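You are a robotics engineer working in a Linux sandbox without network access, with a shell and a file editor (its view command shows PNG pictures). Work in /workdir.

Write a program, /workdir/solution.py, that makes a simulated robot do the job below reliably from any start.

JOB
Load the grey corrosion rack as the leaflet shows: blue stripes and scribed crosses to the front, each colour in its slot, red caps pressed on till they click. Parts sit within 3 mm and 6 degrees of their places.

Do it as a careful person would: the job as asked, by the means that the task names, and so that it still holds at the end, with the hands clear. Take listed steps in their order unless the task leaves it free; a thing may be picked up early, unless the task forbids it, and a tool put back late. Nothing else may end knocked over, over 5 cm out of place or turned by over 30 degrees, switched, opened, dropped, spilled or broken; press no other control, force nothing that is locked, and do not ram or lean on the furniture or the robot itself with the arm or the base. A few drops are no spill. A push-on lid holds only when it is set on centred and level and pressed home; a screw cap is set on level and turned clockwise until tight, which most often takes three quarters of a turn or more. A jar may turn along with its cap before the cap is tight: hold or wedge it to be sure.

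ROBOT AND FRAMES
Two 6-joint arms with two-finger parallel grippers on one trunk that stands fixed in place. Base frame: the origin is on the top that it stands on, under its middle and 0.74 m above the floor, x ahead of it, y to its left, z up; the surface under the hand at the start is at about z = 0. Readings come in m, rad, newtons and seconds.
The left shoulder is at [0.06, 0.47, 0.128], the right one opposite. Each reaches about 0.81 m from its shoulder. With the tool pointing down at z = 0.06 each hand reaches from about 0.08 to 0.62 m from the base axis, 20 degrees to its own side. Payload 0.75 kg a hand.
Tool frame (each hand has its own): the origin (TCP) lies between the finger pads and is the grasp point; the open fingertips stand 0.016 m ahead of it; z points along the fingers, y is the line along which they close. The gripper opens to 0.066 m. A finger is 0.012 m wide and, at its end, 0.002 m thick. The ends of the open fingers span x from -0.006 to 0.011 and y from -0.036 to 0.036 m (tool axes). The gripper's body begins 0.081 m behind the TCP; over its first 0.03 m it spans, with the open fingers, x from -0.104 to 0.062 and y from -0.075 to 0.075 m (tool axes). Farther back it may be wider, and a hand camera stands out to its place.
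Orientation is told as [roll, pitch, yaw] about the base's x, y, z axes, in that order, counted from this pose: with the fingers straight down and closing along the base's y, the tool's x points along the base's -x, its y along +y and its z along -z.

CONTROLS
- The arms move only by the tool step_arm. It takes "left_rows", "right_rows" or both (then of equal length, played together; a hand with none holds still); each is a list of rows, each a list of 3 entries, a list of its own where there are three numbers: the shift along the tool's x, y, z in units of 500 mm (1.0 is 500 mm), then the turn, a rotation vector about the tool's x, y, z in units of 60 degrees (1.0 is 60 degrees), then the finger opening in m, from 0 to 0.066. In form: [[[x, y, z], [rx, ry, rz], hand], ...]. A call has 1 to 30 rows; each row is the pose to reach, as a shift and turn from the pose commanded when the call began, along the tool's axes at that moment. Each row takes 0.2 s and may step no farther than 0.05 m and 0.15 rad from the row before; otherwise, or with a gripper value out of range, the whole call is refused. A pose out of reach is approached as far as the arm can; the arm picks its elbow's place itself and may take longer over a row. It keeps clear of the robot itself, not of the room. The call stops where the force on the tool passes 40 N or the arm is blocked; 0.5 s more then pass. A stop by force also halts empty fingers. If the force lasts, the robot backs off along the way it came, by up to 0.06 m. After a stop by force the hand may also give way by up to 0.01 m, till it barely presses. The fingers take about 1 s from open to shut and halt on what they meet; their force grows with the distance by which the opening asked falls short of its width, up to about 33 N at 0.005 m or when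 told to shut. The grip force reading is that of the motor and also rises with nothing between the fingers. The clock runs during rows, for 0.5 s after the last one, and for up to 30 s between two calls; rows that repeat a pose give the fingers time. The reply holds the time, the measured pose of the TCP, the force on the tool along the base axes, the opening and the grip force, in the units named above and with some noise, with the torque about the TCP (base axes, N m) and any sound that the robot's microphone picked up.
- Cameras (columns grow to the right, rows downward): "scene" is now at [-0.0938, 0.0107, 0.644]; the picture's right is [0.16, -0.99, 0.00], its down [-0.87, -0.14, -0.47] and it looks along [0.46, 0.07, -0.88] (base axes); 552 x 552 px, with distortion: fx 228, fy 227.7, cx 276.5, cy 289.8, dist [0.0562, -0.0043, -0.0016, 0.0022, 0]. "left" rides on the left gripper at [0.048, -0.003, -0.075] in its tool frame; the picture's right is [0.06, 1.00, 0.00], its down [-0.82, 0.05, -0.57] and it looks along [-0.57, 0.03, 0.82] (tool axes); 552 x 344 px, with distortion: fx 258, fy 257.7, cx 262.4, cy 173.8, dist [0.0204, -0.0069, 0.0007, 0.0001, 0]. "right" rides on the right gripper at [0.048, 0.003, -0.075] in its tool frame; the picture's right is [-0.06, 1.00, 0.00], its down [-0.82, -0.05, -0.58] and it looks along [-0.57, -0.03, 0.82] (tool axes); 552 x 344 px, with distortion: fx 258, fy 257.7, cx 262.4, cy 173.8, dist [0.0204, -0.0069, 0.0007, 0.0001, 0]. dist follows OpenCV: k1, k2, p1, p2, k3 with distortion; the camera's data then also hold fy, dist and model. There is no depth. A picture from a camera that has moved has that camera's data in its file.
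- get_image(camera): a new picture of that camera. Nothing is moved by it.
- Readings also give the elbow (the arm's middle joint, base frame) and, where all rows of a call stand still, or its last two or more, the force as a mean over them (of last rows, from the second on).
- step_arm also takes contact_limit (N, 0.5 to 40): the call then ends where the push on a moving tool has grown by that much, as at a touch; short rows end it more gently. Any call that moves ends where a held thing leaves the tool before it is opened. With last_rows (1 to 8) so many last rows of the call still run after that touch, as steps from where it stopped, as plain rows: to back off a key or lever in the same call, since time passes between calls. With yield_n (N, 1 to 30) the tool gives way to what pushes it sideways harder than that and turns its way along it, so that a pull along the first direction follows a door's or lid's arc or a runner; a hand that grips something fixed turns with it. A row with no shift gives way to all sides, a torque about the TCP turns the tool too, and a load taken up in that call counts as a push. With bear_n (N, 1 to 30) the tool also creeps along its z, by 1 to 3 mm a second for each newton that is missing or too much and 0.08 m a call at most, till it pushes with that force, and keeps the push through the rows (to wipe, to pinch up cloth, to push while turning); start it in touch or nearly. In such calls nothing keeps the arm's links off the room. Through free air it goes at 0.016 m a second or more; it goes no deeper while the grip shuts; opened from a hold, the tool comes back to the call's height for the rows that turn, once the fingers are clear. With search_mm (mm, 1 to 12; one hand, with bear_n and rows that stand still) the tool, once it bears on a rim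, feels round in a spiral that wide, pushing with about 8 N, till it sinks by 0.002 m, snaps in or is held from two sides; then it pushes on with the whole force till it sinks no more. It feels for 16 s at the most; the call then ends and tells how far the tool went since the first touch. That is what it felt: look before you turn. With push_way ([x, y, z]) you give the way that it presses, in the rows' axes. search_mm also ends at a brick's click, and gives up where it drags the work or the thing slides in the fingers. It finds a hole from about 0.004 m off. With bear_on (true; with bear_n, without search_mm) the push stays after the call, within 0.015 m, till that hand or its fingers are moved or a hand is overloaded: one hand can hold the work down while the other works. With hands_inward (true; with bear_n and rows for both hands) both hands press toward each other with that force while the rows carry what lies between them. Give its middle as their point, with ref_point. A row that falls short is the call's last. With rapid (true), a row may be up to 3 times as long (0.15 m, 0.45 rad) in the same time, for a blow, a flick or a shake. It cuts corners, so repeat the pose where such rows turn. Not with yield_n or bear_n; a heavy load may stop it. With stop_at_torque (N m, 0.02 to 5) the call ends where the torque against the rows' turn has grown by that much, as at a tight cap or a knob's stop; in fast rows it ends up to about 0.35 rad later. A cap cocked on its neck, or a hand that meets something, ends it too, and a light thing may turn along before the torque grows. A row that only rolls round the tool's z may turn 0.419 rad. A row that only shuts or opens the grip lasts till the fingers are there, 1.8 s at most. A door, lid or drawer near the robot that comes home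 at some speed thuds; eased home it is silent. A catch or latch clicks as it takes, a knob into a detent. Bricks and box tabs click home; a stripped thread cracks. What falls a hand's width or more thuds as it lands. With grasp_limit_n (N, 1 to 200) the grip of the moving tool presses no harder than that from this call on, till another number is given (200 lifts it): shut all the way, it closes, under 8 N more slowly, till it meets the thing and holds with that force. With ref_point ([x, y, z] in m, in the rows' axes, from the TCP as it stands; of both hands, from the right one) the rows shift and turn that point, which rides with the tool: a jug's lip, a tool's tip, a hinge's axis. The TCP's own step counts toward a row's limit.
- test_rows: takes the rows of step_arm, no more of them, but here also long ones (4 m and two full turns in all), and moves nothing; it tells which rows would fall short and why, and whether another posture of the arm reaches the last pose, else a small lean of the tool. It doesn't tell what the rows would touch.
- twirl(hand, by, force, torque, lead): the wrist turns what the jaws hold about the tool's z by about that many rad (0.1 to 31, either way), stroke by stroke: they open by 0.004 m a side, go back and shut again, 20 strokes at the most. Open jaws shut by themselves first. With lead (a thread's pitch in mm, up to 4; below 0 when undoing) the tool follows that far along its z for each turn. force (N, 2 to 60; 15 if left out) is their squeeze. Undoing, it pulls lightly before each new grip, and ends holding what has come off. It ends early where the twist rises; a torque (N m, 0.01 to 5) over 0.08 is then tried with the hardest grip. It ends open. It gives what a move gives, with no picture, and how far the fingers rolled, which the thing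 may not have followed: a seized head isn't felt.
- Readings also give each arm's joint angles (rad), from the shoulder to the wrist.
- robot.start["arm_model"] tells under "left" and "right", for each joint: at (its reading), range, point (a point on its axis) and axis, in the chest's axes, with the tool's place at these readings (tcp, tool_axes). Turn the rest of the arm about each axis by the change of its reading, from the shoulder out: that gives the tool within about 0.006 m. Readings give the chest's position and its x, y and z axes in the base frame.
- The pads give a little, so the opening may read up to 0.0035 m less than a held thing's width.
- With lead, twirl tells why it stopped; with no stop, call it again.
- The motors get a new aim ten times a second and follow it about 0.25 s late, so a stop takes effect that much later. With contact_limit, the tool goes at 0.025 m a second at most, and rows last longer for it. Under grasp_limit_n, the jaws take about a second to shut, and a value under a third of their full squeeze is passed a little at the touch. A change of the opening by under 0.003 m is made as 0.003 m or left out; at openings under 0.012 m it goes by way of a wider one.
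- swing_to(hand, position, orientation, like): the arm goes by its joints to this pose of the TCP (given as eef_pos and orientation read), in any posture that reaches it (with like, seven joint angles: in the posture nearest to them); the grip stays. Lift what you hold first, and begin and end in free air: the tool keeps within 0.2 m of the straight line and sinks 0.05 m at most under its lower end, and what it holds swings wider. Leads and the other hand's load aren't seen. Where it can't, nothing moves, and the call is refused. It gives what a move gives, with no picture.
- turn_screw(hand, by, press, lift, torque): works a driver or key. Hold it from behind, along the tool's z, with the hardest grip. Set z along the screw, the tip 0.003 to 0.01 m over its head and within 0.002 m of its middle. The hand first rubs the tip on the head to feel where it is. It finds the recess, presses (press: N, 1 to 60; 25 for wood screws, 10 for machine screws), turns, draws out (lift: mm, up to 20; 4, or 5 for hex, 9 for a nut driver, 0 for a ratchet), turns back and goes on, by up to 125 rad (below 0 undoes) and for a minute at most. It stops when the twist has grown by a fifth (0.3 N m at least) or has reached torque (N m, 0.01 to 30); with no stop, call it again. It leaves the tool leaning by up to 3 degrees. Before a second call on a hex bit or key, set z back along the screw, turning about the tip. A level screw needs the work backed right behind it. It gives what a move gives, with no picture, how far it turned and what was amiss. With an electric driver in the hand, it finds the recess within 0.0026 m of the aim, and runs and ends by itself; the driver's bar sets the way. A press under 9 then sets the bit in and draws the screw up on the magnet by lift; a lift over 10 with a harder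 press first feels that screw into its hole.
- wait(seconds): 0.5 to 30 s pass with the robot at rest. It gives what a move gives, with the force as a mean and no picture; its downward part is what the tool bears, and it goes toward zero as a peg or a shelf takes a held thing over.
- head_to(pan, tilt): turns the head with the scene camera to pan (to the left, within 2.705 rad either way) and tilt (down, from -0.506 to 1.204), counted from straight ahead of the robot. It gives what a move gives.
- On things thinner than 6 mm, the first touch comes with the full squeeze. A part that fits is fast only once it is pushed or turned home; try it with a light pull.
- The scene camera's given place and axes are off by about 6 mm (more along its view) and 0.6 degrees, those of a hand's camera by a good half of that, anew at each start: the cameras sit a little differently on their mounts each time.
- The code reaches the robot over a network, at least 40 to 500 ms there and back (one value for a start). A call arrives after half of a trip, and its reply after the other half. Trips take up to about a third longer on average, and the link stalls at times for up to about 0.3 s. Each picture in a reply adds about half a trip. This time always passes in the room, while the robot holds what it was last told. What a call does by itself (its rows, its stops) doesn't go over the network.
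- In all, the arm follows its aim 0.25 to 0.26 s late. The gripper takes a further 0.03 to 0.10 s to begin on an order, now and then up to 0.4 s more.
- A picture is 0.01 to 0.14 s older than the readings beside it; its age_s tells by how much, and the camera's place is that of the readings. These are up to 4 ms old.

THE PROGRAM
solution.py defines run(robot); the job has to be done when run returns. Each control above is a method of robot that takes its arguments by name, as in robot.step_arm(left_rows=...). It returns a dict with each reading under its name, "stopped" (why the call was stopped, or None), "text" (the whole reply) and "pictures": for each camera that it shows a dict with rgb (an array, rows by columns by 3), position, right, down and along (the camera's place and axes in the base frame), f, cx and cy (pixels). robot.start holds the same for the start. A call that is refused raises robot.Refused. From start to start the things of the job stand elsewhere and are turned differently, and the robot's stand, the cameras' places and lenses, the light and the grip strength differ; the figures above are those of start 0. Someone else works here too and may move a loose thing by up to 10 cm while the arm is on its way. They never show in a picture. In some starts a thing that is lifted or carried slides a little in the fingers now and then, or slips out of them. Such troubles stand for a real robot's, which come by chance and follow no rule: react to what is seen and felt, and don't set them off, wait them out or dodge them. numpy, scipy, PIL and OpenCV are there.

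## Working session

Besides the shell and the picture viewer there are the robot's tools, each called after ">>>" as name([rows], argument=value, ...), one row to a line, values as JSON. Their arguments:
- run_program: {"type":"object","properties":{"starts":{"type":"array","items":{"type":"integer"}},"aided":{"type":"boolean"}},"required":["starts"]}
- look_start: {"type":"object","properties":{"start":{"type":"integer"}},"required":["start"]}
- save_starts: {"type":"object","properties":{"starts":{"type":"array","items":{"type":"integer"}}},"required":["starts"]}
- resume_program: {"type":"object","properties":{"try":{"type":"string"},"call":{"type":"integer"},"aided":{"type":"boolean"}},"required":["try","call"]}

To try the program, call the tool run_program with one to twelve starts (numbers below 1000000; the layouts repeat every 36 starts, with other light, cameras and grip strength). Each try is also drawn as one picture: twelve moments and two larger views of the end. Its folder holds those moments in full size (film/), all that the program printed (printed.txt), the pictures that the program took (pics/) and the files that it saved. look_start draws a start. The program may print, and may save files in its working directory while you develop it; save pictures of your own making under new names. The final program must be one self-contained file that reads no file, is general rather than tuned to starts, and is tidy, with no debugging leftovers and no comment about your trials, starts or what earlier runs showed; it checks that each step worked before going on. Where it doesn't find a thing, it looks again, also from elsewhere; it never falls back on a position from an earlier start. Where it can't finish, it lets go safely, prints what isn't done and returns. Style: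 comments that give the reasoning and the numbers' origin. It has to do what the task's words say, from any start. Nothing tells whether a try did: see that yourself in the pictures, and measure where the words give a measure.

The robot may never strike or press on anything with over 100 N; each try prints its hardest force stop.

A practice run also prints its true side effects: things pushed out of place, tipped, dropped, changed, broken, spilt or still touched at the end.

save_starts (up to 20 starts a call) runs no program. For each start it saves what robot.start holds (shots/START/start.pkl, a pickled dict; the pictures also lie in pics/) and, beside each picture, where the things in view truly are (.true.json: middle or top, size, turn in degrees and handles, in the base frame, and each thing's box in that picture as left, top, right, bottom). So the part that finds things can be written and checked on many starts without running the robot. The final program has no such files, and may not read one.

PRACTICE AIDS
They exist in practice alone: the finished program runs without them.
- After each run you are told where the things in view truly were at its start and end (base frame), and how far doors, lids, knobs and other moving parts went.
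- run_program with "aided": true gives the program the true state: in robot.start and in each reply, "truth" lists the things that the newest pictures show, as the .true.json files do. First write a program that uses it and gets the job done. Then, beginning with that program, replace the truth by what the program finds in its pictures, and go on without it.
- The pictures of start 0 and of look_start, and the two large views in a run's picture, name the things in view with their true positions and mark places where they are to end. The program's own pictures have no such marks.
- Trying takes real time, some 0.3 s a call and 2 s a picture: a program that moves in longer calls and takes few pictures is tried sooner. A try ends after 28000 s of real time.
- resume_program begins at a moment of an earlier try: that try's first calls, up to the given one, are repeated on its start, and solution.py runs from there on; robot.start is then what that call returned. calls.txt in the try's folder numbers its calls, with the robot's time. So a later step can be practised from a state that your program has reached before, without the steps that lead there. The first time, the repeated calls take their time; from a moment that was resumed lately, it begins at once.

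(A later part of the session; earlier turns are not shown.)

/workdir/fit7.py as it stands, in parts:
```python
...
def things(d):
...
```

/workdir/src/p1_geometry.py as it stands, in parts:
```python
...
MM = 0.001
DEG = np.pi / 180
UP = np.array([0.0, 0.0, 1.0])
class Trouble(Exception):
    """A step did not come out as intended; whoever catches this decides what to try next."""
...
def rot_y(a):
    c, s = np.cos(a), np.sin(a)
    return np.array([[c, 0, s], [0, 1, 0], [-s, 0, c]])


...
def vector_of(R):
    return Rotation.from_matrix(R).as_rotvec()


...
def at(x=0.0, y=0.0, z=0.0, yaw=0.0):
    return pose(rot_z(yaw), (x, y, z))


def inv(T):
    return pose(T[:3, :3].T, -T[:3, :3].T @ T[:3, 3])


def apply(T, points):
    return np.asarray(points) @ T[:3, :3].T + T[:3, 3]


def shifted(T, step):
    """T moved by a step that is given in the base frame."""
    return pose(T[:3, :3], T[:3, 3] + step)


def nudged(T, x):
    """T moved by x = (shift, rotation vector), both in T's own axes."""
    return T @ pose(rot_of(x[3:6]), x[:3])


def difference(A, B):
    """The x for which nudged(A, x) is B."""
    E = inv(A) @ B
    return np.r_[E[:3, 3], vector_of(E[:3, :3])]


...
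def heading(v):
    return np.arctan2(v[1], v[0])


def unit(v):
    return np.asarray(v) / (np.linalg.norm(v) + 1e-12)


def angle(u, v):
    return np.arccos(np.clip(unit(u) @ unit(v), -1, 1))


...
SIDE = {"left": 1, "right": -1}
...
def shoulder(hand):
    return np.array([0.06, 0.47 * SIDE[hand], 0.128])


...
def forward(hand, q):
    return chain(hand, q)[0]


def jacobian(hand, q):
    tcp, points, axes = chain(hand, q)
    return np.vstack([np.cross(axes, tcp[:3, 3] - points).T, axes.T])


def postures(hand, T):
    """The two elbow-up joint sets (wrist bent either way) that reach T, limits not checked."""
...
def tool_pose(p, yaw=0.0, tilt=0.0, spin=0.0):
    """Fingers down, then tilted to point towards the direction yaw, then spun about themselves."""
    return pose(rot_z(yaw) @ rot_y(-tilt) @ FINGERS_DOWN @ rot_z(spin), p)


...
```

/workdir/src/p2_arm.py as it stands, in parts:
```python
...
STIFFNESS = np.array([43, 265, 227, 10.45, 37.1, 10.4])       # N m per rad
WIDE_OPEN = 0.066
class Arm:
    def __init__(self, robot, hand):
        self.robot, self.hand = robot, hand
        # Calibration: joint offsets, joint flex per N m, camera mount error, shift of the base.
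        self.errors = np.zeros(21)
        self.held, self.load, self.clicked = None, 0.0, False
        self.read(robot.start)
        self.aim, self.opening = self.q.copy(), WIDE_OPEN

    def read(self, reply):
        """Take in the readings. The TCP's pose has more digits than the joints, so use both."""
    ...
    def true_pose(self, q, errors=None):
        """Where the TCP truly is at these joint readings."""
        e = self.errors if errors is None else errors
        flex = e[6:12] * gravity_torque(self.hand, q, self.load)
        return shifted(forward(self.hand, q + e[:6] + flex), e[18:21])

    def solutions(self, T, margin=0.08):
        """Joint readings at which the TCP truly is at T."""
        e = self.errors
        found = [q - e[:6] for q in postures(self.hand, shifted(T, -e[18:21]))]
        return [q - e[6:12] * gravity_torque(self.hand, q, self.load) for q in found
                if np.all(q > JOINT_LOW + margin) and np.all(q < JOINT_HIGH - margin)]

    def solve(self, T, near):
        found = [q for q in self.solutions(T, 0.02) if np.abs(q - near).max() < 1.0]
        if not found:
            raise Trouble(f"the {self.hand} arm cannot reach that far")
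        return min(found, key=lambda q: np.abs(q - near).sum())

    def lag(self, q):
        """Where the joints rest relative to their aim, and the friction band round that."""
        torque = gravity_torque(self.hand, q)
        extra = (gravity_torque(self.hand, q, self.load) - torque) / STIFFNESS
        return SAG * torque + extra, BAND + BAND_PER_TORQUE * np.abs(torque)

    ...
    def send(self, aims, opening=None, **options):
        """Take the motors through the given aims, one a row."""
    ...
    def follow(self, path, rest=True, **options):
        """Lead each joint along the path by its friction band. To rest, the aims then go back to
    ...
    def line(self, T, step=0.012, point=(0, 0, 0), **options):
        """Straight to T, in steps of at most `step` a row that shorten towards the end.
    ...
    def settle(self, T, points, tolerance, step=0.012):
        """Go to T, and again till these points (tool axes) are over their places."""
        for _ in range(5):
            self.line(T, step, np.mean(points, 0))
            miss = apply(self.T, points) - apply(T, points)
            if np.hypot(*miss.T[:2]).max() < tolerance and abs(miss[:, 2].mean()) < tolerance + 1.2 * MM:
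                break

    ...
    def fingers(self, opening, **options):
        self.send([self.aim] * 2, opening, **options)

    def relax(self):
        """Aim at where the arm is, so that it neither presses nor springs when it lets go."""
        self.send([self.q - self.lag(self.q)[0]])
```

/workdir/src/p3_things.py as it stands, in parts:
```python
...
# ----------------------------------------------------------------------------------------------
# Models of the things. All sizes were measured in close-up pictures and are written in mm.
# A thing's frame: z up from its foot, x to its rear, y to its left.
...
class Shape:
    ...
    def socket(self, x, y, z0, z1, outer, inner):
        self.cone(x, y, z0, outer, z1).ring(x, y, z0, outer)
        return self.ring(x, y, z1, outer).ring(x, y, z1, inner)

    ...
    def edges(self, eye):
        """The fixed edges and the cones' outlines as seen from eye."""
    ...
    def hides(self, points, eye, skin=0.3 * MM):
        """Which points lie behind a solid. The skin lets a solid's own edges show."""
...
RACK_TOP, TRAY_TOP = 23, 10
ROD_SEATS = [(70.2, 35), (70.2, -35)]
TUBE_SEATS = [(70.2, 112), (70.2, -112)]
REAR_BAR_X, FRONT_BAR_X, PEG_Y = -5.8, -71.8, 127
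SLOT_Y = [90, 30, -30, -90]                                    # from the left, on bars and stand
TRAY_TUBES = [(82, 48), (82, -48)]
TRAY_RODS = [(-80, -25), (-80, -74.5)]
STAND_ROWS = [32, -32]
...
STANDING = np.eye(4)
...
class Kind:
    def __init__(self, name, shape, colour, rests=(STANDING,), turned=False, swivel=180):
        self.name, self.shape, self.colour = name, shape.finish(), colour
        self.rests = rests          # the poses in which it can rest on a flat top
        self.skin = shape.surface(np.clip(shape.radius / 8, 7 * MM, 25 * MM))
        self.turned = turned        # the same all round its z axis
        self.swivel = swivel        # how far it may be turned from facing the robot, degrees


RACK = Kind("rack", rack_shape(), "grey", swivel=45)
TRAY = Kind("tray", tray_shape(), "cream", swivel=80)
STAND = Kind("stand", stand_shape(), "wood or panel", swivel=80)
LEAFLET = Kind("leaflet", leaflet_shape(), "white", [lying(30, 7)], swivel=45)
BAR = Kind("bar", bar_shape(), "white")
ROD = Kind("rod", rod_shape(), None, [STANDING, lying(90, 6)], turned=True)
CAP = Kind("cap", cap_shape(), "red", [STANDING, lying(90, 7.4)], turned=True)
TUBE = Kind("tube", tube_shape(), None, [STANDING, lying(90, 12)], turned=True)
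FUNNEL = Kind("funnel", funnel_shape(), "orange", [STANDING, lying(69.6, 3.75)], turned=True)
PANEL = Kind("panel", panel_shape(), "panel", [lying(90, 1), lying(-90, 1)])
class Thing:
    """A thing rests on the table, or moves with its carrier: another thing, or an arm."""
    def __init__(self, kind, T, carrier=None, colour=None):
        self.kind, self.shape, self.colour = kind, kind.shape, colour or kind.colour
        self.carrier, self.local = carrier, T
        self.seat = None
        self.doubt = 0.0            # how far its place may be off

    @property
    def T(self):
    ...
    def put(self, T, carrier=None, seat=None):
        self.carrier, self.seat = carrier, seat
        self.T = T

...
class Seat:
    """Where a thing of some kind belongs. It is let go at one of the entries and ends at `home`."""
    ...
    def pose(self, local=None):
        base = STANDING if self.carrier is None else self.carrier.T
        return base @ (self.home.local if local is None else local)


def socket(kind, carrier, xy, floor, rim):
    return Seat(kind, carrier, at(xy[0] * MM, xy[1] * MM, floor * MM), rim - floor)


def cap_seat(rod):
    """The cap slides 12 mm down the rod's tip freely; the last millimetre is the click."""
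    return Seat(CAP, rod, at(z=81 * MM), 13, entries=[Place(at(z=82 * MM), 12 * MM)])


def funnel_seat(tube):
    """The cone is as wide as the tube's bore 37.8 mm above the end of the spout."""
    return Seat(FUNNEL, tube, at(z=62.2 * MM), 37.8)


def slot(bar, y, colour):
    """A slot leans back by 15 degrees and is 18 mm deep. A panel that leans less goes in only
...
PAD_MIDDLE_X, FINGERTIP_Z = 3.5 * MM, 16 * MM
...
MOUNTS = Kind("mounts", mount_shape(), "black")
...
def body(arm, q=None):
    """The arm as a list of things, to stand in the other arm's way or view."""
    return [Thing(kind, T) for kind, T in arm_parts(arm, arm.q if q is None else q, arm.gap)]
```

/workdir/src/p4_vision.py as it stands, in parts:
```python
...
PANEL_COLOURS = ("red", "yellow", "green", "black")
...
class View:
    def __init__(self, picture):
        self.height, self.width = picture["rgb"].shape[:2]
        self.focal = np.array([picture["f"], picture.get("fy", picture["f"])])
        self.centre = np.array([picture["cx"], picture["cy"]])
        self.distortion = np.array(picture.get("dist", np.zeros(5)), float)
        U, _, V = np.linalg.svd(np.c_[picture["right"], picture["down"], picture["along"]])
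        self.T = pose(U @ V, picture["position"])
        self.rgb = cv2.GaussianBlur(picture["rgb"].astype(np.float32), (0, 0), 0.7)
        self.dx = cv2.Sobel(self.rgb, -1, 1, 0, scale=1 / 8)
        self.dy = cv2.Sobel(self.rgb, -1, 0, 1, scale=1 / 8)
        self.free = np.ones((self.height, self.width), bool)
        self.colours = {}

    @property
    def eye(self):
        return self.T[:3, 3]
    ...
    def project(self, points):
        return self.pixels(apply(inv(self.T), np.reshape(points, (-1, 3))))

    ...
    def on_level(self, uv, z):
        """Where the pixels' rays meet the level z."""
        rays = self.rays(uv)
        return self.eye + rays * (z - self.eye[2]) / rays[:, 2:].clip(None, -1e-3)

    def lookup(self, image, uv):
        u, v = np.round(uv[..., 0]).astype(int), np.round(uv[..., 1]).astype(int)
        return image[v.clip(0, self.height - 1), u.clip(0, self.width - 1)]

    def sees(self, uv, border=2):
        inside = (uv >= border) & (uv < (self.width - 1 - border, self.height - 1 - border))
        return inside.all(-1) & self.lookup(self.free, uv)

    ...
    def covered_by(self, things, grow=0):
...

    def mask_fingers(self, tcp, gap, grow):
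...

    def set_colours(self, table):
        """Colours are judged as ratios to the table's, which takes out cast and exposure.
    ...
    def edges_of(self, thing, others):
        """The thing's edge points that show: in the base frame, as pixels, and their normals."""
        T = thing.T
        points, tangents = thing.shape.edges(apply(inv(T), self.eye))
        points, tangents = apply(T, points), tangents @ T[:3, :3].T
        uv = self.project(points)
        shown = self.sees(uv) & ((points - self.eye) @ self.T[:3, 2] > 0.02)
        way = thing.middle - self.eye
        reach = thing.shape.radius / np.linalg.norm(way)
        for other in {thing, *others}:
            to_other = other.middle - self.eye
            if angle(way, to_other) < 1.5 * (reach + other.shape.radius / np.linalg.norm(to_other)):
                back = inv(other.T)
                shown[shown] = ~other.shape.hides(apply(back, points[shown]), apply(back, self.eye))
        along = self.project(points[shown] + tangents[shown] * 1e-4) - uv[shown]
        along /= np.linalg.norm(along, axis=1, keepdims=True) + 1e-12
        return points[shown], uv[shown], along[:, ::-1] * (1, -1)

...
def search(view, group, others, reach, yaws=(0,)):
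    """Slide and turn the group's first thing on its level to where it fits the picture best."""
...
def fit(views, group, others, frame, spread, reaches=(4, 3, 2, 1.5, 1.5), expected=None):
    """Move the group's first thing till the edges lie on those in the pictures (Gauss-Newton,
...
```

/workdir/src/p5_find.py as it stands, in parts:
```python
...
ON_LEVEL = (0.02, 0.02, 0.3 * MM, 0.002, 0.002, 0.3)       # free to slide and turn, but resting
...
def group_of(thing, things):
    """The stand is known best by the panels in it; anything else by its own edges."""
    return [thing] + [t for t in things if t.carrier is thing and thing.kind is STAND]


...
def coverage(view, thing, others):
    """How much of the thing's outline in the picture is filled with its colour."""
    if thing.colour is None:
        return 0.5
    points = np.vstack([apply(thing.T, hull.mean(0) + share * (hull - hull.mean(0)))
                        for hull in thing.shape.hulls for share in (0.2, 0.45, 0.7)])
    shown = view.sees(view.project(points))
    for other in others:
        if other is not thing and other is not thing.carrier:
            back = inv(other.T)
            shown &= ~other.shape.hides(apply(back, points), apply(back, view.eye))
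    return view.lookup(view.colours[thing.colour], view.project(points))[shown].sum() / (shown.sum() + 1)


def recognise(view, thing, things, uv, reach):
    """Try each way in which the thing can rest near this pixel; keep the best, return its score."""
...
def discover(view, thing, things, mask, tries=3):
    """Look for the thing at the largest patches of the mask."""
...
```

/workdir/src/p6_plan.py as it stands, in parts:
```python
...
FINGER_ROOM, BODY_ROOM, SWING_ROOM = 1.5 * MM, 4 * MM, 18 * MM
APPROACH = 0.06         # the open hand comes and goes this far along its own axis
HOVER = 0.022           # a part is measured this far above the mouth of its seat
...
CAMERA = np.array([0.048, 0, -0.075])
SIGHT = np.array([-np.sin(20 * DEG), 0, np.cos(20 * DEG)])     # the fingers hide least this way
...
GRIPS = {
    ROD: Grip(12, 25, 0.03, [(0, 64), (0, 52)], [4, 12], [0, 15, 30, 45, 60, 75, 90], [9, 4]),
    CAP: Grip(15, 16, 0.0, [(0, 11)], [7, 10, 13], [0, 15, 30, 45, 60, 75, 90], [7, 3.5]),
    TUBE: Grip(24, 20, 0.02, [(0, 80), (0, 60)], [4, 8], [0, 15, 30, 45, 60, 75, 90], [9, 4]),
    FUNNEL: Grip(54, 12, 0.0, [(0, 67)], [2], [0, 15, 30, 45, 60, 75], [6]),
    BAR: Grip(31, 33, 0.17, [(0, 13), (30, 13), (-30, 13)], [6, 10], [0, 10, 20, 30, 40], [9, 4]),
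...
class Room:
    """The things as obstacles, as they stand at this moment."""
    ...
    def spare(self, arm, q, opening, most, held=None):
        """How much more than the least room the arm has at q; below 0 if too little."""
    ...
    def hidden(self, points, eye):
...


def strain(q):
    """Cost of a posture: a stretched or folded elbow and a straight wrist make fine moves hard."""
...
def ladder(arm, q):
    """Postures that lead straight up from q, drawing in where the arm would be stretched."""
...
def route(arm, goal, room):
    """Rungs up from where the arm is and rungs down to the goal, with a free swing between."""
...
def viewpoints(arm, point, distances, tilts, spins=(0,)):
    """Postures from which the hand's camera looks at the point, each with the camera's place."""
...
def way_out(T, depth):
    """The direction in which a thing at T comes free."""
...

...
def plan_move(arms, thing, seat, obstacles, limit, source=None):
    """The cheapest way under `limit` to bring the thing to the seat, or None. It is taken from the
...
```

```bash
cd /workdir && sed -i 's|np.clip(shape.radius / 8, 7 \* MM, 25 \* MM)|max(shape.radius / 14, 7 * MM)|' src/p3_things.py && cat > src/p7_bench.py <<'E'
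from p6_plan import *


# ----------------------------------------------------------------------------------------------
# The bench: what is known of it, and how the robot looks at it and moves over it
# ----------------------------------------------------------------------------------------------

FOUND = 0.45            # share of a model's edge points that must lie on edges in the picture
SCENE_DOUBT = 8 * MM    # the scene camera has 3 mm a pixel, and is corrected on the rack alone
# Expected size of the errors of an arm: joint offsets, flex, camera mount, base.
ERROR_SPREAD = np.r_[[0.03] * 6, np.array([1, 1, 2, 10, 10, 1]) * 1e-3, [3 * MM] * 3, [0.006] * 3, [1 * MM] * 3]


def spread(shift, turn):
    return np.r_[np.broadcast_to(shift, 3) * MM, np.broadcast_to(turn, 3) * DEG]


def park_pose(arm):
    """Out of the scene camera's view of the things, and above them all."""
    return tool_pose((0.25, 0.55 * SIDE[arm.hand], 0.28))


class Bench:
    def __init__(self, robot):
        self.robot = robot
        self.arms = [Arm(robot, hand) for hand in SIDE]
        self.things, self.mounts = [], Thing(MOUNTS, STANDING)
        self.floor = 0.12       # till the parts have been found, keep above the tallest
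        self.scene_error = np.zeros(6)
        self.table_colour = {}
        self.sources = []       # the seats in which the parts come

    def all(self, kind):
        return [thing for thing in self.things if thing.kind is kind]

    def other(self, arm):
        return self.arms[arm is self.arms[0]]

    def resting(self):
        return [t for t in self.things if not isinstance(t.carrier, Arm)]

    def obstacles(self):
        return self.resting() + [self.mounts]

    # ---- moving ------------------------------------------------------------------------------

    def room(self, arm, *others):
        """What the arm has to keep clear of, with the other arm also in these postures."""
        other = self.other(arm)
        limbs = [part for q in (other.q, *others) for part in body(other, q)]
        return Room(self.obstacles() + limbs + [other.held] * bool(other.held), self.floor)

    def travel(self, arm, goal, detour=True):
        if np.abs(goal - arm.q).max() < 0.02:
            return
        for up, down in route(arm, goal, self.room(arm)):
            if up:
                arm.follow(up, rest=False)
            try:
                arm.swing(down[0])
            except self.robot.Refused:
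                break
            if down[1:]:
                arm.follow(down[1:] + [goal], rest=False)
            return
        if not detour:
            raise Trouble(f"the {arm.hand} arm has no free way")
        # Go by way of a place high up before the shoulder, with the hand half turned.
        via = arm.solutions(tool_pose(shoulder(arm.hand) + (0.27, -0.08 * SIDE[arm.hand], 0.2), 0, 0.5))[0]
        via[5] = (arm.q[5] + goal[5]) / 2
        self.travel(arm, via, False)
        self.travel(arm, goal, False)

    def park(self):
        for arm in sorted(self.arms, key=lambda a: abs(a.T[1, 3])):
            self.travel(arm, arm.solutions(park_pose(arm))[0])

    def face(self, arm, points, distances, elevation, way=None, busy=(), stay=0.0):
        """Bring the hand's camera to where it sees the points, looking down at about that angle
        and towards the heading `way`. The other arm is going to be in the postures `busy`."""
        middle, room = points.mean(0), self.room(arm, *busy)
        sight = Room([t for t in self.obstacles() if t.kind is not MOUNTS]
                     + [part for q in busy[-1:] or [None] for part in body(self.other(arm), q)])
        options = [(strain(q) + 0.3 * np.abs(q - arm.q).sum(), q, eye)
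                   for q, eye in viewpoints(arm, middle, distances, range(-10, 50, 12), (0, 60, -60))]
        eye = apply(arm.T, CAMERA)
        if stay and angle(middle - eye, arm.T[:3, :3] @ SIGHT) < 0.25 and np.linalg.norm(middle - eye) < 1.2 * max(distances):
            options.append((-stay, arm.q, eye))
        ranked = []
        for cost, q, eye in options:
            cost += ((np.pi / 2 - angle(eye - middle, UP) - elevation * DEG) / 0.25) ** 2
            cost += 10 * np.linalg.norm(eye - middle)
            if way is not None:
                cost += 6 * (1 - np.cos(heading(middle - eye) - way))
            ranked.append((cost, q, eye))
        best, limit = None, np.inf
        for cost, q, eye in sorted(ranked, key=lambda option: option[0]):
            if cost >= limit:
                break
            if room.spare(arm, q, arm.gap, SWING_ROOM + 5 * MM, arm.held) > SWING_ROOM:
                cost += 10 * sight.hidden(points, eye).mean()
                best, limit = (q, cost) if cost < limit else (best, limit)
        if best is None:
            raise Trouble(f"the {arm.hand} arm has nowhere to look from")
        self.travel(arm, best)

    # ---- pictures ----------------------------------------------------------------------------

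    def view(self, arm=None):
        """A picture from the arm's camera, or the scene camera, with the camera's true place."""
        name = arm.hand if arm else "scene"
        view = View(self.robot.get_image(camera=name)["pictures"][name])
        limbs = [part for other in self.arms if other is not arm for part in body(other)]
        if arm:
            view.mount = inv(forward(arm.hand, arm.q)) @ view.T
            view.T = nudged(arm.T @ view.mount, arm.errors[12:18])
            view.mask_fingers(arm.T, arm.gap, 2)
            view.limbs = limbs
        else:
            view.T = nudged(view.T, self.scene_error)
            view.free = ~view.covered_by(limbs, 4)
        uv = np.mgrid[0:view.width:8, 0:view.height:8].reshape(2, -1).T
        x, y, _ = view.on_level(uv, 0).T
        bare = (view.sees(uv) & (0.1 < x) & (x < 0.7) & (np.abs(y) < 0.5)
                & ~view.lookup(view.covered_by(self.things + limbs, 6), uv))
        if bare.sum() > 60 or name not in self.table_colour:
            self.table_colour[name] = np.median(view.lookup(view.rgb, uv[bare] if bare.any() else uv), 0)
        view.set_colours(self.table_colour[name])
        return view

    def align(self, view, spread):
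        """Correct the camera's place so that the rack shows where it is known to be."""
        T = self.rack.T
        fit([view], group_of(self.rack, self.things), self.things, view.T, spread, (2, 1.5, 1.5))
        view.T = T @ inv(self.rack.T) @ view.T
        self.rack.T = T

    def confirm(self, views, thing, reach):
        """Find a resting thing within reach of where it is thought to be, or leave it there."""
        group, start = group_of(thing, self.things), thing.T
        shown = [sum(len(view.edges_of(t, self.things)[0]) for t in group) for view in views]
        view = views[np.argmax(shown)]
        if max(shown) < min(40, len(thing.shape.points)):
            return False
        if reach > 3 * MM:
            swivel = np.clip(reach / thing.shape.radius, 0, 0.3)
            round_thing = thing.kind.turned and abs(start[2, 2]) > 0.9
            search(view, group, self.things, reach, [0] if round_thing else np.linspace(-swivel, swivel, 7))
        share = fit(views, group, self.things, at(*thing.middle), ON_LEVEL)[0]
        if share < FOUND or coverage(view, thing, self.things) < 0.25:
            thing.T = start
            return False
        thing.doubt = 0.005 * np.linalg.norm(thing.middle - view.eye)
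        return True

    # ---- calibration -------------------------------------------------------------------------

    def calibration_postures(self, arm, count):
        """Views of the rack, each chosen to tell the most that the earlier ones have not told."""
        room, options = self.room(arm), []
        for q, _ in viewpoints(arm, self.rack.middle, (0.27, 0.33), (-20, 0, 20, 40), (0, 70, -70, 130, -130)):
            if room.spare(arm, q, WIDE_OPEN, 0.04) > 0.025:
                camera = lambda e: nudged(arm.true_pose(q, e) @ at(*CAMERA), e[12:18])
                rack = lambda e: camera(e * 0) @ inv(camera(e)) @ self.rack.T
                J = np.array([difference(self.rack.T, rack(e)) for e in np.diag(ERROR_SPREAD) * 1e-3]) * 1e3
                J /= spread(0.5, 0.15)
                options.append((q, J @ J.T))
        known, chosen = np.eye(len(ERROR_SPREAD)), []
        while options and len(chosen) < count:
            q, gain = options.pop(np.argmax([np.linalg.slogdet(known + gain)[1] for _, gain in options]))
            known += gain
            chosen.append(q)
        return sorted(chosen, key=lambda q: q[5])

    def adjust(self, sightings, start):
        """The arms' errors and the rack's place that explain all sightings of the rack best."""
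        def misses(x):
            errors = dict(zip(self.arms, x[3:].reshape(2, -1) * ERROR_SPREAD))
            rack = start @ at(x[0] * 0.03, x[1] * 0.03, 0, x[2] * 0.05)
            found = [x]
            for arm, q, mount, seen, weight in sightings:
                camera = nudged(arm.true_pose(q, errors[arm]) @ mount, errors[arm][12:18])
                found.append(weight @ difference(camera @ seen, rack))
            return np.concatenate(found)
        x = least_squares(misses, np.zeros(3 + 2 * len(ERROR_SPREAD)), loss="soft_l1", f_scale=2.5, max_nfev=8).x
        self.rack.T = start @ at(x[0] * 0.03, x[1] * 0.03, 0, x[2] * 0.05)
        for arm, errors in zip(self.arms, x[3:].reshape(2, -1) * ERROR_SPREAD):
            arm.errors = errors
            arm.read(arm.reply)
        return misses(x)[len(x):].reshape(-1, 6)

    def calibrate(self):
        """The joints read up to 3 degrees off, but in a way that a few constants describe. These
        follow from looking at the rack in several postures."""
        rack, start, sightings = self.rack, self.rack.T, []
        for arm in self.arms:
            seen = 0
            for q in self.calibration_postures(arm, 7):
                try:
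                    self.travel(arm, q)
                except Trouble:
                    continue
                view, T = self.view(arm), rack.T
                search(view, [rack], self.things, 0.06, np.arange(-8, 9, 2) * DEG)
                share, information = fit([view], [rack], self.things, rack.T, spread(15, 4), (9, 6, 4, 3, 2, 1.5, 1.5))
                found, rack.T = inv(view.T) @ rack.T, T
                if share > FOUND:
                    # The model of the arm is itself good to about 0.25 mm and 0.06 degrees.
                    error = np.linalg.inv(information + np.eye(6)) + np.diag(spread(0.25, 0.06) ** 2)
                    sightings.append((arm, arm.q, view.mount, found, np.linalg.cholesky(np.linalg.inv(error)).T))
                    seen += 1
                    if seen == 2:
                        self.adjust(sightings, start)
            if seen < 4:
                raise Trouble(f"the {arm.hand} camera saw too little of the rack")
            self.adjust(sightings, start)
            self.travel(arm, arm.solutions(park_pose(arm))[0])
        rack.doubt = 1 * MM

    # ---- finding everything ------------------------------------------------------------------

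    def add(self, kind, seat=None):
        thing = Thing(kind, STANDING)
        if seat:
            thing.put(seat.pose(), seat.carrier, seat)
            self.sources.append(seat)
        thing.doubt = SCENE_DOUBT
        self.things.append(thing)
        return thing

    def pick_out(self, view, thing):
        """Find the thing in a picture by its colour, leaving out what could be taken for it."""
        alike = {CAP: (CAP, FUNNEL, PANEL, LEAFLET), BAR: (BAR, LEAFLET, TRAY)}.get(thing.kind, (thing.kind,))
        known = [t for t in self.things if t is not thing and t.kind in alike and t.doubt < np.inf]
        mask = view.colours["bright" if thing.colour == "white" else thing.colour] > (0.3 if thing.kind is CAP else 0.5)
        return discover(view, thing, self.things, mask & ~view.covered_by(known + [self.mounts], 2))

    def find_rack(self, view):
        self.rack = self.add(RACK)
        if self.pick_out(view, self.rack) < 0.5:
            raise Trouble("the rack is not to be seen")
        # The leaflet stands behind the rack; its middle is about 0.27 m back and 0.14 m up.
        leaflet = self.add(LEAFLET)
        recognise(view, leaflet, self.things, view.project(apply(self.rack.T, (0.27, 0, 0.14)))[0], 0.16)
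        self.rack.doubt = leaflet.doubt = 0.02

    def find_parts(self, view):
        self.tray = self.add(TRAY)
        scores = [self.pick_out(view, self.tray)]
        for kind, spots, rim in ((ROD, TRAY_RODS, 27.4), (TUBE, TRAY_TUBES, 24.6)):
            for xy in spots:
                self.add(kind, socket(kind, self.tray, xy, TRAY_TOP, rim))
        self.stand = self.add(STAND)
        for xy in product(STAND_ROWS, SLOT_Y):
            self.add(PANEL, socket(PANEL, self.stand, xy, 13, 30))
        scores.append(self.pick_out(view, self.stand))
        for kind in (BAR, BAR, FUNNEL, FUNNEL, CAP, CAP):
            scores.append(self.pick_out(view, self.add(kind)))
        return scores

    def survey(self):
        self.park()
        self.robot.head_to(pan=0.0, tilt=1.0)
        self.robot.wait(seconds=0.5)
        view = self.view()
        self.find_rack(view)
        seen, nominal = inv(view.T) @ self.rack.T, view.T
        self.calibrate()
        # Correct the scene camera by where the rack truly is (its errors: 6 mm and 0.6 degrees).
        true, self.rack.T = self.rack.T, view.T @ seen
        fit([view], [self.rack], self.things, view.T, spread(8, 0.8), (6, 4, 3, 2, 1.5, 1.5), true)
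        view.T, self.rack.T = true @ inv(self.rack.T) @ view.T, true
        self.scene_error = difference(nominal, view.T)
        leaflet = self.all(LEAFLET)[0]
        if self.confirm([view], leaflet, 0.03):
            leaflet.doubt = SCENE_DOUBT
        self.find_parts(view)
        self.floor = 0.0

    # ---- close looks -------------------------------------------------------------------------

    def update(self, view):
        """Improve the places of all things that show well in a close picture and need it."""
        for thing in self.resting():
            doubt = 0.005 * np.linalg.norm(thing.middle - view.eye)
            inside = view.sees(view.project(apply(thing.T, thing.shape.corners))).mean()
            if doubt < min(0.7 * thing.doubt, 2 * MM) and inside > 0.6 and thing.kind not in (PANEL, LEAFLET):
                self.recheck(view, thing)

    def recheck(self, view, thing):
        """Confirm a thing, and read from the picture what the scene camera could not tell."""
        reach = 2 * thing.doubt + 3 * MM
        if thing.kind is CAP and not thing.seat:
            before = thing.T, thing.carrier
            if recognise(view, thing, self.things, view.project(thing.middle)[0], reach) < 0.6:
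                thing.put(*before)
                return False
        elif thing.seat:
            reach = 4 * MM
        if not self.confirm([view], thing, reach):
            return False
        if thing.kind is BAR and not read_stripe(view, thing, self.things):
            thing.doubt = 3 * MM
            return False
        if thing.kind is STAND:
            panels = [t for t in self.things if t.carrier is thing]
            for panel in panels:
                panel.doubt = thing.doubt
            if not all([read_panel(view, p, self.things) for p in panels if p.colour == "panel"]):
                thing.doubt = 3 * MM
                return False
        return True

    def nearest_arm(self, point):
        return min(self.arms, key=lambda arm: np.linalg.norm(point - shoulder(arm.hand)) + 9 * bool(arm.held))

    def inspect(self, thing):
        """Look at the thing closely, from several sides if need be."""
        arm = self.nearest_arm(thing.middle)
        first = heading(thing.T[:3, 0] if thing.kind is STAND else thing.middle - shoulder(arm.hand))
        distance = 0.17 + 0.6 * thing.shape.radius
        tops = apply(thing.T, thing.shape.corners)
        for turn in (0, 1, -1):
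            self.face(arm, tops + UP * (tops[:, 2].max() - tops[:, 2:] + 2 * MM), (distance, distance + 0.05),
                      50 if thing.kind is STAND else 60, first + turn)
            view = self.view(arm)
            found = self.recheck(view, thing)
            self.update(view)
            if found:
                return True
        return False
E
cat >> src/p5_find.py <<'E'


def sample(view, image, thing, points, others):
    """Mean of the image at those points of the thing (mm) that show; nan if too few do."""
    points = apply(thing.T, np.array(points) * MM)
    uv = view.project(points)
    shown = view.sees(uv)
    for other in others:
        back = inv(other.T)
        shown &= ~other.shape.hides(apply(back, points), apply(back, view.eye))
    return view.lookup(image, uv)[shown].mean(0) if shown.mean() > 0.3 else np.nan


def read_stripe(view, bar, others):
    """Turn the bar's frame so that the blue stripe is at its front. The stripe is 1.5 mm thick
    and reaches the top, so from behind it still shows as a blue line."""
    blue = cv2.dilate(view.colours["blue"], np.ones((3, 3)))
    front, back = (np.nanmax([0] + [sample(view, blue, bar, [(x, y, z) for y in range(-100, 101, 5)], others)
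                                    for z in (13, 22)]) for x in (-16, 16))
    if back > front:
        bar.T = bar.T @ at(0.8 * MM, yaw=np.pi)
    return abs(front - back) > 0.15


def read_panel(view, panel, others):
    """Read the panel's colour, and turn its frame so that the cross is at its front. The cross
    spans 36 mm about a point 45 mm up; it is the only thing on a panel that has much blue in it."""
    x = np.sign(apply(inv(panel.T), view.eye)[0])
    plain = [(x, y, z) for y, z in product((-4, 0, 4), (60, 65, 70))]
    plain += [(x, y, z) for y, z in product((-20, -16, 16, 20), (42, 45, 48))]
    cross = [(x, s * d, 45 + d) for s, d in product((1, -1), range(-14, 15, 2))]
    shares = [sample(view, view.colours[name], panel, plain, others) for name in PANEL_COLOURS]
    blue = cv2.dilate(view.rgb[..., 2], np.ones((3, 3)))
    contrast = sample(view, blue, panel, cross, others) / sample(view, blue, panel, plain, others)
    face_on = abs(unit(view.eye - panel.middle) @ panel.T[:3, 0])
    if not (np.max(shares) > 0.4 and contrast > 0 and face_on > 0.25):
        return False
    panel.colour = PANEL_COLOURS[np.argmax(shares)]
    if (contrast > 1.25) != (x < 0):
        panel.T = panel.T @ at(yaw=np.pi)
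    return True
E
python - <<'E'
def sub(f,a,b):
    s=open(f).read(); assert s.count(a)==1,(f,a,s.count(a)); open(f,'w').write(s.replace(a,b))
f='/workdir/src/p4_vision.py'
sub(f,'''        self.colours = {}
''','''        self.colours = {}
        self.limbs = []             # parts of the other arm, which may hide things
        self.mount = None           # a hand camera's nominal place in the tool frame
''')
sub(f,"for other in {thing, *others}:","for other in {thing, *others, *self.limbs}:")
f='/workdir/src/p5_find.py'
sub(f,'''    """The stand is known best by the panels in it; anything else by its own edges."""
    return [thing] + [t for t in things if t.carrier is thing and thing.kind is STAND]''','''    """The thing, with those that sit in it so snugly that their edges show its place too."""
    snug = {STAND: PANEL, RACK: BAR}.get(thing.kind)
    return [thing] + [t for t in things if t.carrier is thing and t.seat and t.kind is snug]''')
sub(f,"    for other in others:\n        if other is not thing and other is not thing.carrier:","    for other in others + view.limbs:\n        if other is not thing and other is not thing.carrier:")
E
cat > src/p8_job.py <<'E'
from p7_bench import *


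# ----------------------------------------------------------------------------------------------
# The job
# ----------------------------------------------------------------------------------------------

# The leaflet's steps 7 and 8, from the left as the robot sees it.
REAR_ROW = ("yellow", "green", "black", "red")
FRONT_ROW = ("black", "red", "yellow", "green")
EASY, HARDEST = 7.0, 16.0       # plans that cost more than EASY are compared with going by a relay


def feet(thing):
    """The points of a held thing that have to meet their place, in the tool frame."""
    half = {BAR: PEG_Y, PANEL: 25}.get(thing.kind, 0) * MM
    return apply(thing.local, [(0, half, 0), (0, -half, 0)])


class Job(Bench):
    def occupant(self, seat):
        return next((thing for thing in self.things if thing.seat is seat), None)

    # ---- taking ------------------------------------------------------------------------------

    def pick(self, plan):
        arm, thing, grasp, station = plan.arm, plan.thing, plan.grasp, plan.pick
        tool = lambda: thing.T @ station.place.local @ inv(grasp.local)
        back = at(z=-APPROACH)
        arm.fingers(grasp.opening)
        self.travel(arm, arm.solve(tool() @ back, station.q))
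        view, planned = self.view(arm), tool()
        self.update(view)
        if not self.look_again(view, thing):
            thing.doubt = np.inf
            raise Trouble(f"the {thing} is not where it was")
        moved = difference(planned, tool())
        if np.linalg.norm(moved[:3]) > 6 * MM or np.linalg.norm(moved[3:]) > 15 * DEG:
            raise Trouble(f"the {thing} lies otherwise than it seemed")
        arm.line(tool() @ at(z=-0.03), step=0.02, rest=False)
        arm.settle(tool(), [(0, 0, 0.008)], 1.0 * MM)
        grip = GRIPS[thing.kind]
        arm.fingers(0.0, grasp_limit_n=grip.force)
        if abs(arm.gap / MM - grip.width + 0.7) > 2.5:
            found = arm.gap
            arm.fingers(grasp.opening)
            arm.line(arm.T @ back)
            raise Trouble(f"the fingers closed to {found / MM:.0f} mm on the {thing}")
        # The pads centre the thing between them and turn it flat against them.
        local = inv(arm.T) @ thing.T @ station.place.local
        off = difference(STANDING, local @ inv(grasp.local)) * (1, 0, 1, 0, 1, 0)
        out = way_out(thing.T, station.place.depth) * (station.place.depth + HOVER)
        thing.put(arm.T @ nudged(STANDING, off) @ grasp.local, arm)
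        arm.held, arm.load, arm.release = thing, grip.mass, grasp.opening
        arm.line(shifted(arm.T, out * 0.2), rest=False, step=0.005) if False else None
        arm.line(shifted(arm.T, out), step=0.008, rest=False)

    def look_again(self, view, thing):
        """Measure a thing just before it is taken."""
        if thing.kind is PANEL and thing.seat:
            if not self.confirm([view], thing.carrier if thing.carrier.kind is STAND else self.rack, 6 * MM):
                return False
            return self.in_seat([view], thing) > FOUND
        if not self.confirm([view], thing, 10 * MM):
            return False
        fit([view], [thing], self.things, at(*thing.middle), spread((3, 3, 0.7), (0.3, 0.3, 5)), (2, 1.5))
        return True

    def in_seat(self, views, thing):
        """Measure how a seated thing stands, within the play that its seat leaves it."""
        shift, turn = {BAR: (0.4, 0.15), PANEL: (1.0, (0.7, 2, 0.7))}.get(thing.kind, (0.4, (1, 1, 0.01)))
        home = thing.T
        return fit(views, [thing], self.things, home @ at(z=thing.seat.home.depth / 2), spread(shift, turn), expected=home)[0]

    # ---- putting -----------------------------------------------------------------------------

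    def stereo(self, arm):
        """Pictures from the working hand and the watching one, both tied to the rack."""
        views = [self.view(arm), self.view(self.other(arm))]
        if not (self.confirm(views, self.rack, 0) or self.confirm(views, self.rack, 0.03)):
            self.rack.doubt = np.inf
            raise Trouble("the rack is not where it was")
        own = views[0].T
        for view in views:
            self.align(view, spread(0.7, 0.15))
        return views, views[0].T @ inv(own)

    def measure_held(self, arm, seat):
        """Find the seat and the held thing anew. The thing may have slid or swung between the pads."""
        views, correction = self.stereo(arm)
        if seat.carrier and seat.carrier.seat:
            self.in_seat(views, seat.carrier)
        thing, frame = arm.held, correction @ arm.T
        expected = frame @ thing.local
        results = []
        for slide, swing in [(0, 0)] + list(product((0, 5, 10, -5), (0, 8, -8, 18, -18)))[1:]:
            thing.T = frame @ pose(rot_y(swing * DEG)) @ inv(frame) @ expected @ at(z=-slide * MM)
            share = fit(views, [thing], self.things, frame, spread((3, 0.5, 3), (0.7, 4, 0.7)), (6, 4, 3, 2, 1.5, 1.5), expected)[0]
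            results.append((share, thing.T))
            if share > FOUND + 0.1:
                break
        share, T = max(results, key=lambda result: result[0])
        thing.T = T if share > FOUND - 0.1 else expected
        return share

    def insert(self, arm, seat, place):
        """Lower the held thing into the seat. Whether it went in shows in how far it sank."""
        thing = arm.held
        def goal(height, aside=(0, 0, 0)):
            T = seat.pose(place.local)
            return shifted(T, way_out(T, place.depth) * height + aside) @ inv(thing.local)
        def height():
            T = seat.pose(place.local)
            return (thing.T[:3, 3] - T[:3, 3]) @ way_out(T, place.depth)
        tolerance = {FUNNEL: 1.2, CAP: 0.5}.get(thing.kind, 0.7) * MM
        probe = min(place.depth, 9 * MM)
        asides = [(0, 0), (0, 0), (1, 0), (-1, 0), (0, 1), (0, -1)]
        for aside in np.c_[asides, np.zeros(len(asides))] * 1.5 * MM:
            self.measure_held(arm, seat)
            middle = feet(thing).mean(0)
            arm.settle(goal(place.depth + 3 * MM, aside), feet(thing), tolerance)
            arm.line(goal(place.depth - probe - 1 * MM, aside), 3 * MM, middle)
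            if height() < place.depth - 0.55 * probe + 1 * MM:
                if place.depth > probe + 1 * MM:
                    arm.line(goal(0, aside), 5 * MM, middle)
                if height() < 3 * MM:
                    self.measure_held(arm, seat)
                    off = difference(seat.pose(place.local), thing.T)
                    if np.hypot(*off[:2]) < 2.5 * MM and off[2] < 3.5 * MM and np.hypot(*off[3:5]) < 5 * DEG:
                        return
            T = seat.pose(place.local)
            arm.line(shifted(arm.T, way_out(T, place.depth) * (place.depth + 8 * MM - height())), 5 * MM)
        raise Trouble(f"the {thing} does not go into its seat")

    def let_go(self, arm, seat):
        thing = arm.held
        arm.relax()
        arm.fingers(arm.release)
        arm.held, arm.load = None, 0.0
        thing.put(seat.pose(), seat.carrier, seat)
        thing.doubt = 0.5 * MM
        arm.line(arm.T @ at(z=-APPROACH), rest=False)

    def watch(self, arm, point, busy):
        """The other hand looks on from the side, which the working hand's camera cannot do."""
        points = point + np.array(list(product((-0.012, 0.012), (-0.012, 0.012), (0.012, 0.03))))
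        self.face(self.other(arm), points, (0.27, 0.32), 35, busy=busy, stay=2.0)

    def carry_out(self, plan):
        arm, thing, seat, place = plan.arm, plan.thing, plan.seat, plan.put.place
        T = seat.pose(place.local)
        mouth = T[:3, 3] + way_out(T, place.depth) * place.depth
        busy = [q for station in (plan.pick, plan.put) if station for q in ladder(arm, station.q)[::-3]]
        self.watch(arm, mouth, busy + [plan.put.q])
        if plan.pick:
            self.pick(plan)
        T = seat.pose(place.local)
        hover = shifted(T, way_out(T, place.depth) * (place.depth + HOVER)) @ inv(thing.local)
        self.travel(arm, arm.solve(hover, plan.put.q))
        arm.clicked = False
        self.insert(arm, seat, place)
        self.let_go(arm, seat)
        thing.clicked = arm.clicked
        self.verify(arm, thing)

    def verify(self, arm, thing):
        views, _ = self.stereo(arm)
        home = thing.seat.pose()
        share = fit(views, [thing], self.things, home @ at(z=thing.seat.home.depth), spread(3, (4, 4, 0.01 if thing.kind.turned else 2)), expected=home)[0]
        off = difference(home @ at(*thing.shape.middle), thing.T @ at(*thing.shape.middle))
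        if share < FOUND - 0.1:
            thing.doubt, thing.seat = np.inf, None
            raise Trouble(f"the {thing} is not in its seat")
        if np.linalg.norm(off[:3]) > 2.5 * MM or np.linalg.norm(off[3:]) > 4.5 * DEG:
            print("OFF", thing, off)

    # ---- pressing a cap home -----------------------------------------------------------------

    def press(self, cap):
        """Push on the cap with the shut fingertips till it clicks. The hand slants along its own
        arm's plane, since the wrist gives way sideways far more than in that plane."""
        top = lambda: apply(cap.T, (0, 0, 21 * MM))
        options = []
        for arm, tilt in product(self.arms, range(0, 60, 5)):
            R = tool_pose(top(), heading(top() - shoulder(arm.hand)), tilt * DEG)[:3, :3]
            tip = np.array([PAD_MIDDLE_X + min(tilt, 5) * MM, 0, FINGERTIP_Z])
            options += [(strain(q) + (tilt / 20) ** 2, arm, R, tip, q)
                        for q in arm.solutions(pose(R, top() + UP * HOVER - R @ tip))]
        if not options:
            raise Trouble("no hand reaches the cap")
        _, arm, R, tip, q = min(options, key=lambda option: option[0])
        self.watch(arm, top() - UP * 0.03, ladder(arm, q)[::-3] + [q])
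        self.travel(arm, q)
        views, _ = self.stereo(arm)
        self.in_seat(views, cap.carrier)
        arm.fingers(0.0, grasp_limit_n=200)
        arm.settle(pose(R, top() + UP * 3 * MM - R @ tip), [tip], 1.0 * MM)
        arm.line(pose(R, top() - UP * 2 * MM - R @ tip), 3 * MM, tip)
        # The springs of the joints give the force: their aims lead by torque over stiffness.
        touch, spot, arm.clicked = arm.q, apply(arm.T, tip), False
        J = jacobian(arm.hand, touch)
        J[:3] += np.cross(J[3:].T, R @ tip).T
        rest, drift, last = touch - arm.lag(touch)[0], np.zeros(6), arm.aim
        for force in (10, 16, 22, 27, 32):
            aim = rest + J[:3].T @ (-force * UP) / STIFFNESS - drift
            arm.send(list(np.linspace(last, aim, 4)[1:]))
            if arm.clicked:
                break
            drift += np.linalg.lstsq(J, np.r_[(apply(arm.T, tip) - spot) * (1, 1, 0), vector_of(arm.T[:3, :3] @ R.T)], rcond=None)[0]
            last = aim
        arm.send(list(np.linspace(arm.aim, rest, 4)[1:]))
        arm.line(shifted(arm.T, UP * HOVER), rest=False)
        cap.clicked = arm.clicked
        if not cap.clicked:
            raise Trouble("the cap did not click")

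    # ---- deciding ----------------------------------------------------------------------------

    def relays(self, thing, later):
        """Places where the thing can wait for another grasp or the other hand."""
        seats = [seat for seat in later if not self.occupant(seat)]
        if thing.kind in (CAP, TUBE):
            seats += [Seat(thing.kind, self.rack, at(x * MM, y * MM, RACK_TOP * MM), 0)
                      for x, y in product((-40,), (0, 60, -60))]
        return seats

    def choose(self, seat, later):
        """The next move towards filling the seat."""
        free = [t for t in self.all(seat.kind) if t.seat is None or t.seat in later + self.sources
                or not t.seat.home.depth]
        for thing in free:
            base = thing.carrier if thing.kind is PANEL and thing.carrier is self.stand else thing
            if base.doubt > 2 * MM and not self.inspect(base):
                raise Trouble(f"the {base} is not to be found")
        free = [t for t in free if t.colour == seat.colour]
        free = [t for t in free if isinstance(t.carrier, Arm)] or free
        best, limit = None, HARDEST
        for thing in free:
            best = plan_move(self.arms, thing, seat, self.obstacles(), limit) or best
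            limit = best.cost if best else limit
        if limit > EASY:
            for thing, relay in [(t, r) for t in free for r in self.relays(t, later)]:
                second = plan_move(self.arms, thing, seat, self.obstacles(), limit - 3, relay)
                first = second and plan_move(self.arms, thing, relay, self.obstacles(), limit - 3 - second.cost)
                if first:
                    best, limit = first, first.cost + second.cost + 3
        if not best:
            raise Trouble(f"no hand can bring a {seat.kind.name} to its seat")
        return best

    def fill(self, seats, supply):
        """Fill the seats, beginning with the farthest from the supply so that the near ones can
        serve as relays."""
        seats = sorted(seats, key=lambda seat: -np.linalg.norm(seat.pose()[:2, 3] - supply.middle[:2]))
        for k, seat in enumerate(seats):
            for _ in range(4):
                thing = self.occupant(seat)
                if thing and thing.colour == seat.colour:
                    break
                self.carry_out(self.choose(seat, seats[k + 1:]))
        return [self.occupant(seat) for seat in seats]

    def load_rods(self):
        self.rods = self.fill([socket(ROD, self.rack, xy, RACK_TOP, 48.7) for xy in ROD_SEATS], self.tray)

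    def load_caps(self):
        for cap in self.fill([cap_seat(rod) for rod in self.rods], self.tray):
            if not cap.clicked:
                self.press(cap)

    def load_tubes(self):
        self.tubes = self.fill([socket(TUBE, self.rack, xy, RACK_TOP, 50.8) for xy in TUBE_SEATS], self.tray)

    def load_funnels(self):
        self.fill([funnel_seat(tube) for tube in self.tubes], self.tray)

    def load_bars(self):
        self.bars = [self.fill([socket(BAR, self.rack, (x, 0), RACK_TOP, 51.8)], self.stand)[0]
                     for x in (REAR_BAR_X, FRONT_BAR_X)]

    def load_panels(self):
        for bar, row in zip(self.bars, (REAR_ROW, FRONT_ROW)):
            self.fill([slot(bar, y, colour) for y, colour in zip(SLOT_Y, row)], self.stand)
E
python - <<'E'
def sub(f,a,b):
    s=open(f).read(); assert s.count(a)==1,(f,a,s.count(a)); open(f,'w').write(s.replace(a,b))
sub('/workdir/src/p8_job.py',"        arm.line(shifted(arm.T, out * 0.2), rest=False, step=0.005) if False else None\n","")
sub('/workdir/src/p2_arm.py',"self.held, self.load, self.clicked = None, 0.0, False","self.held, self.load, self.release, self.clicked = None, 0.0, WIDE_OPEN, False")
sub('/workdir/src/p3_things.py',"        self.doubt = 0.0            # how far its place may be off\n","        self.doubt = 0.0            # how far its place may be off\n        self.clicked = False\n")
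E
```

```text
(no output)
```

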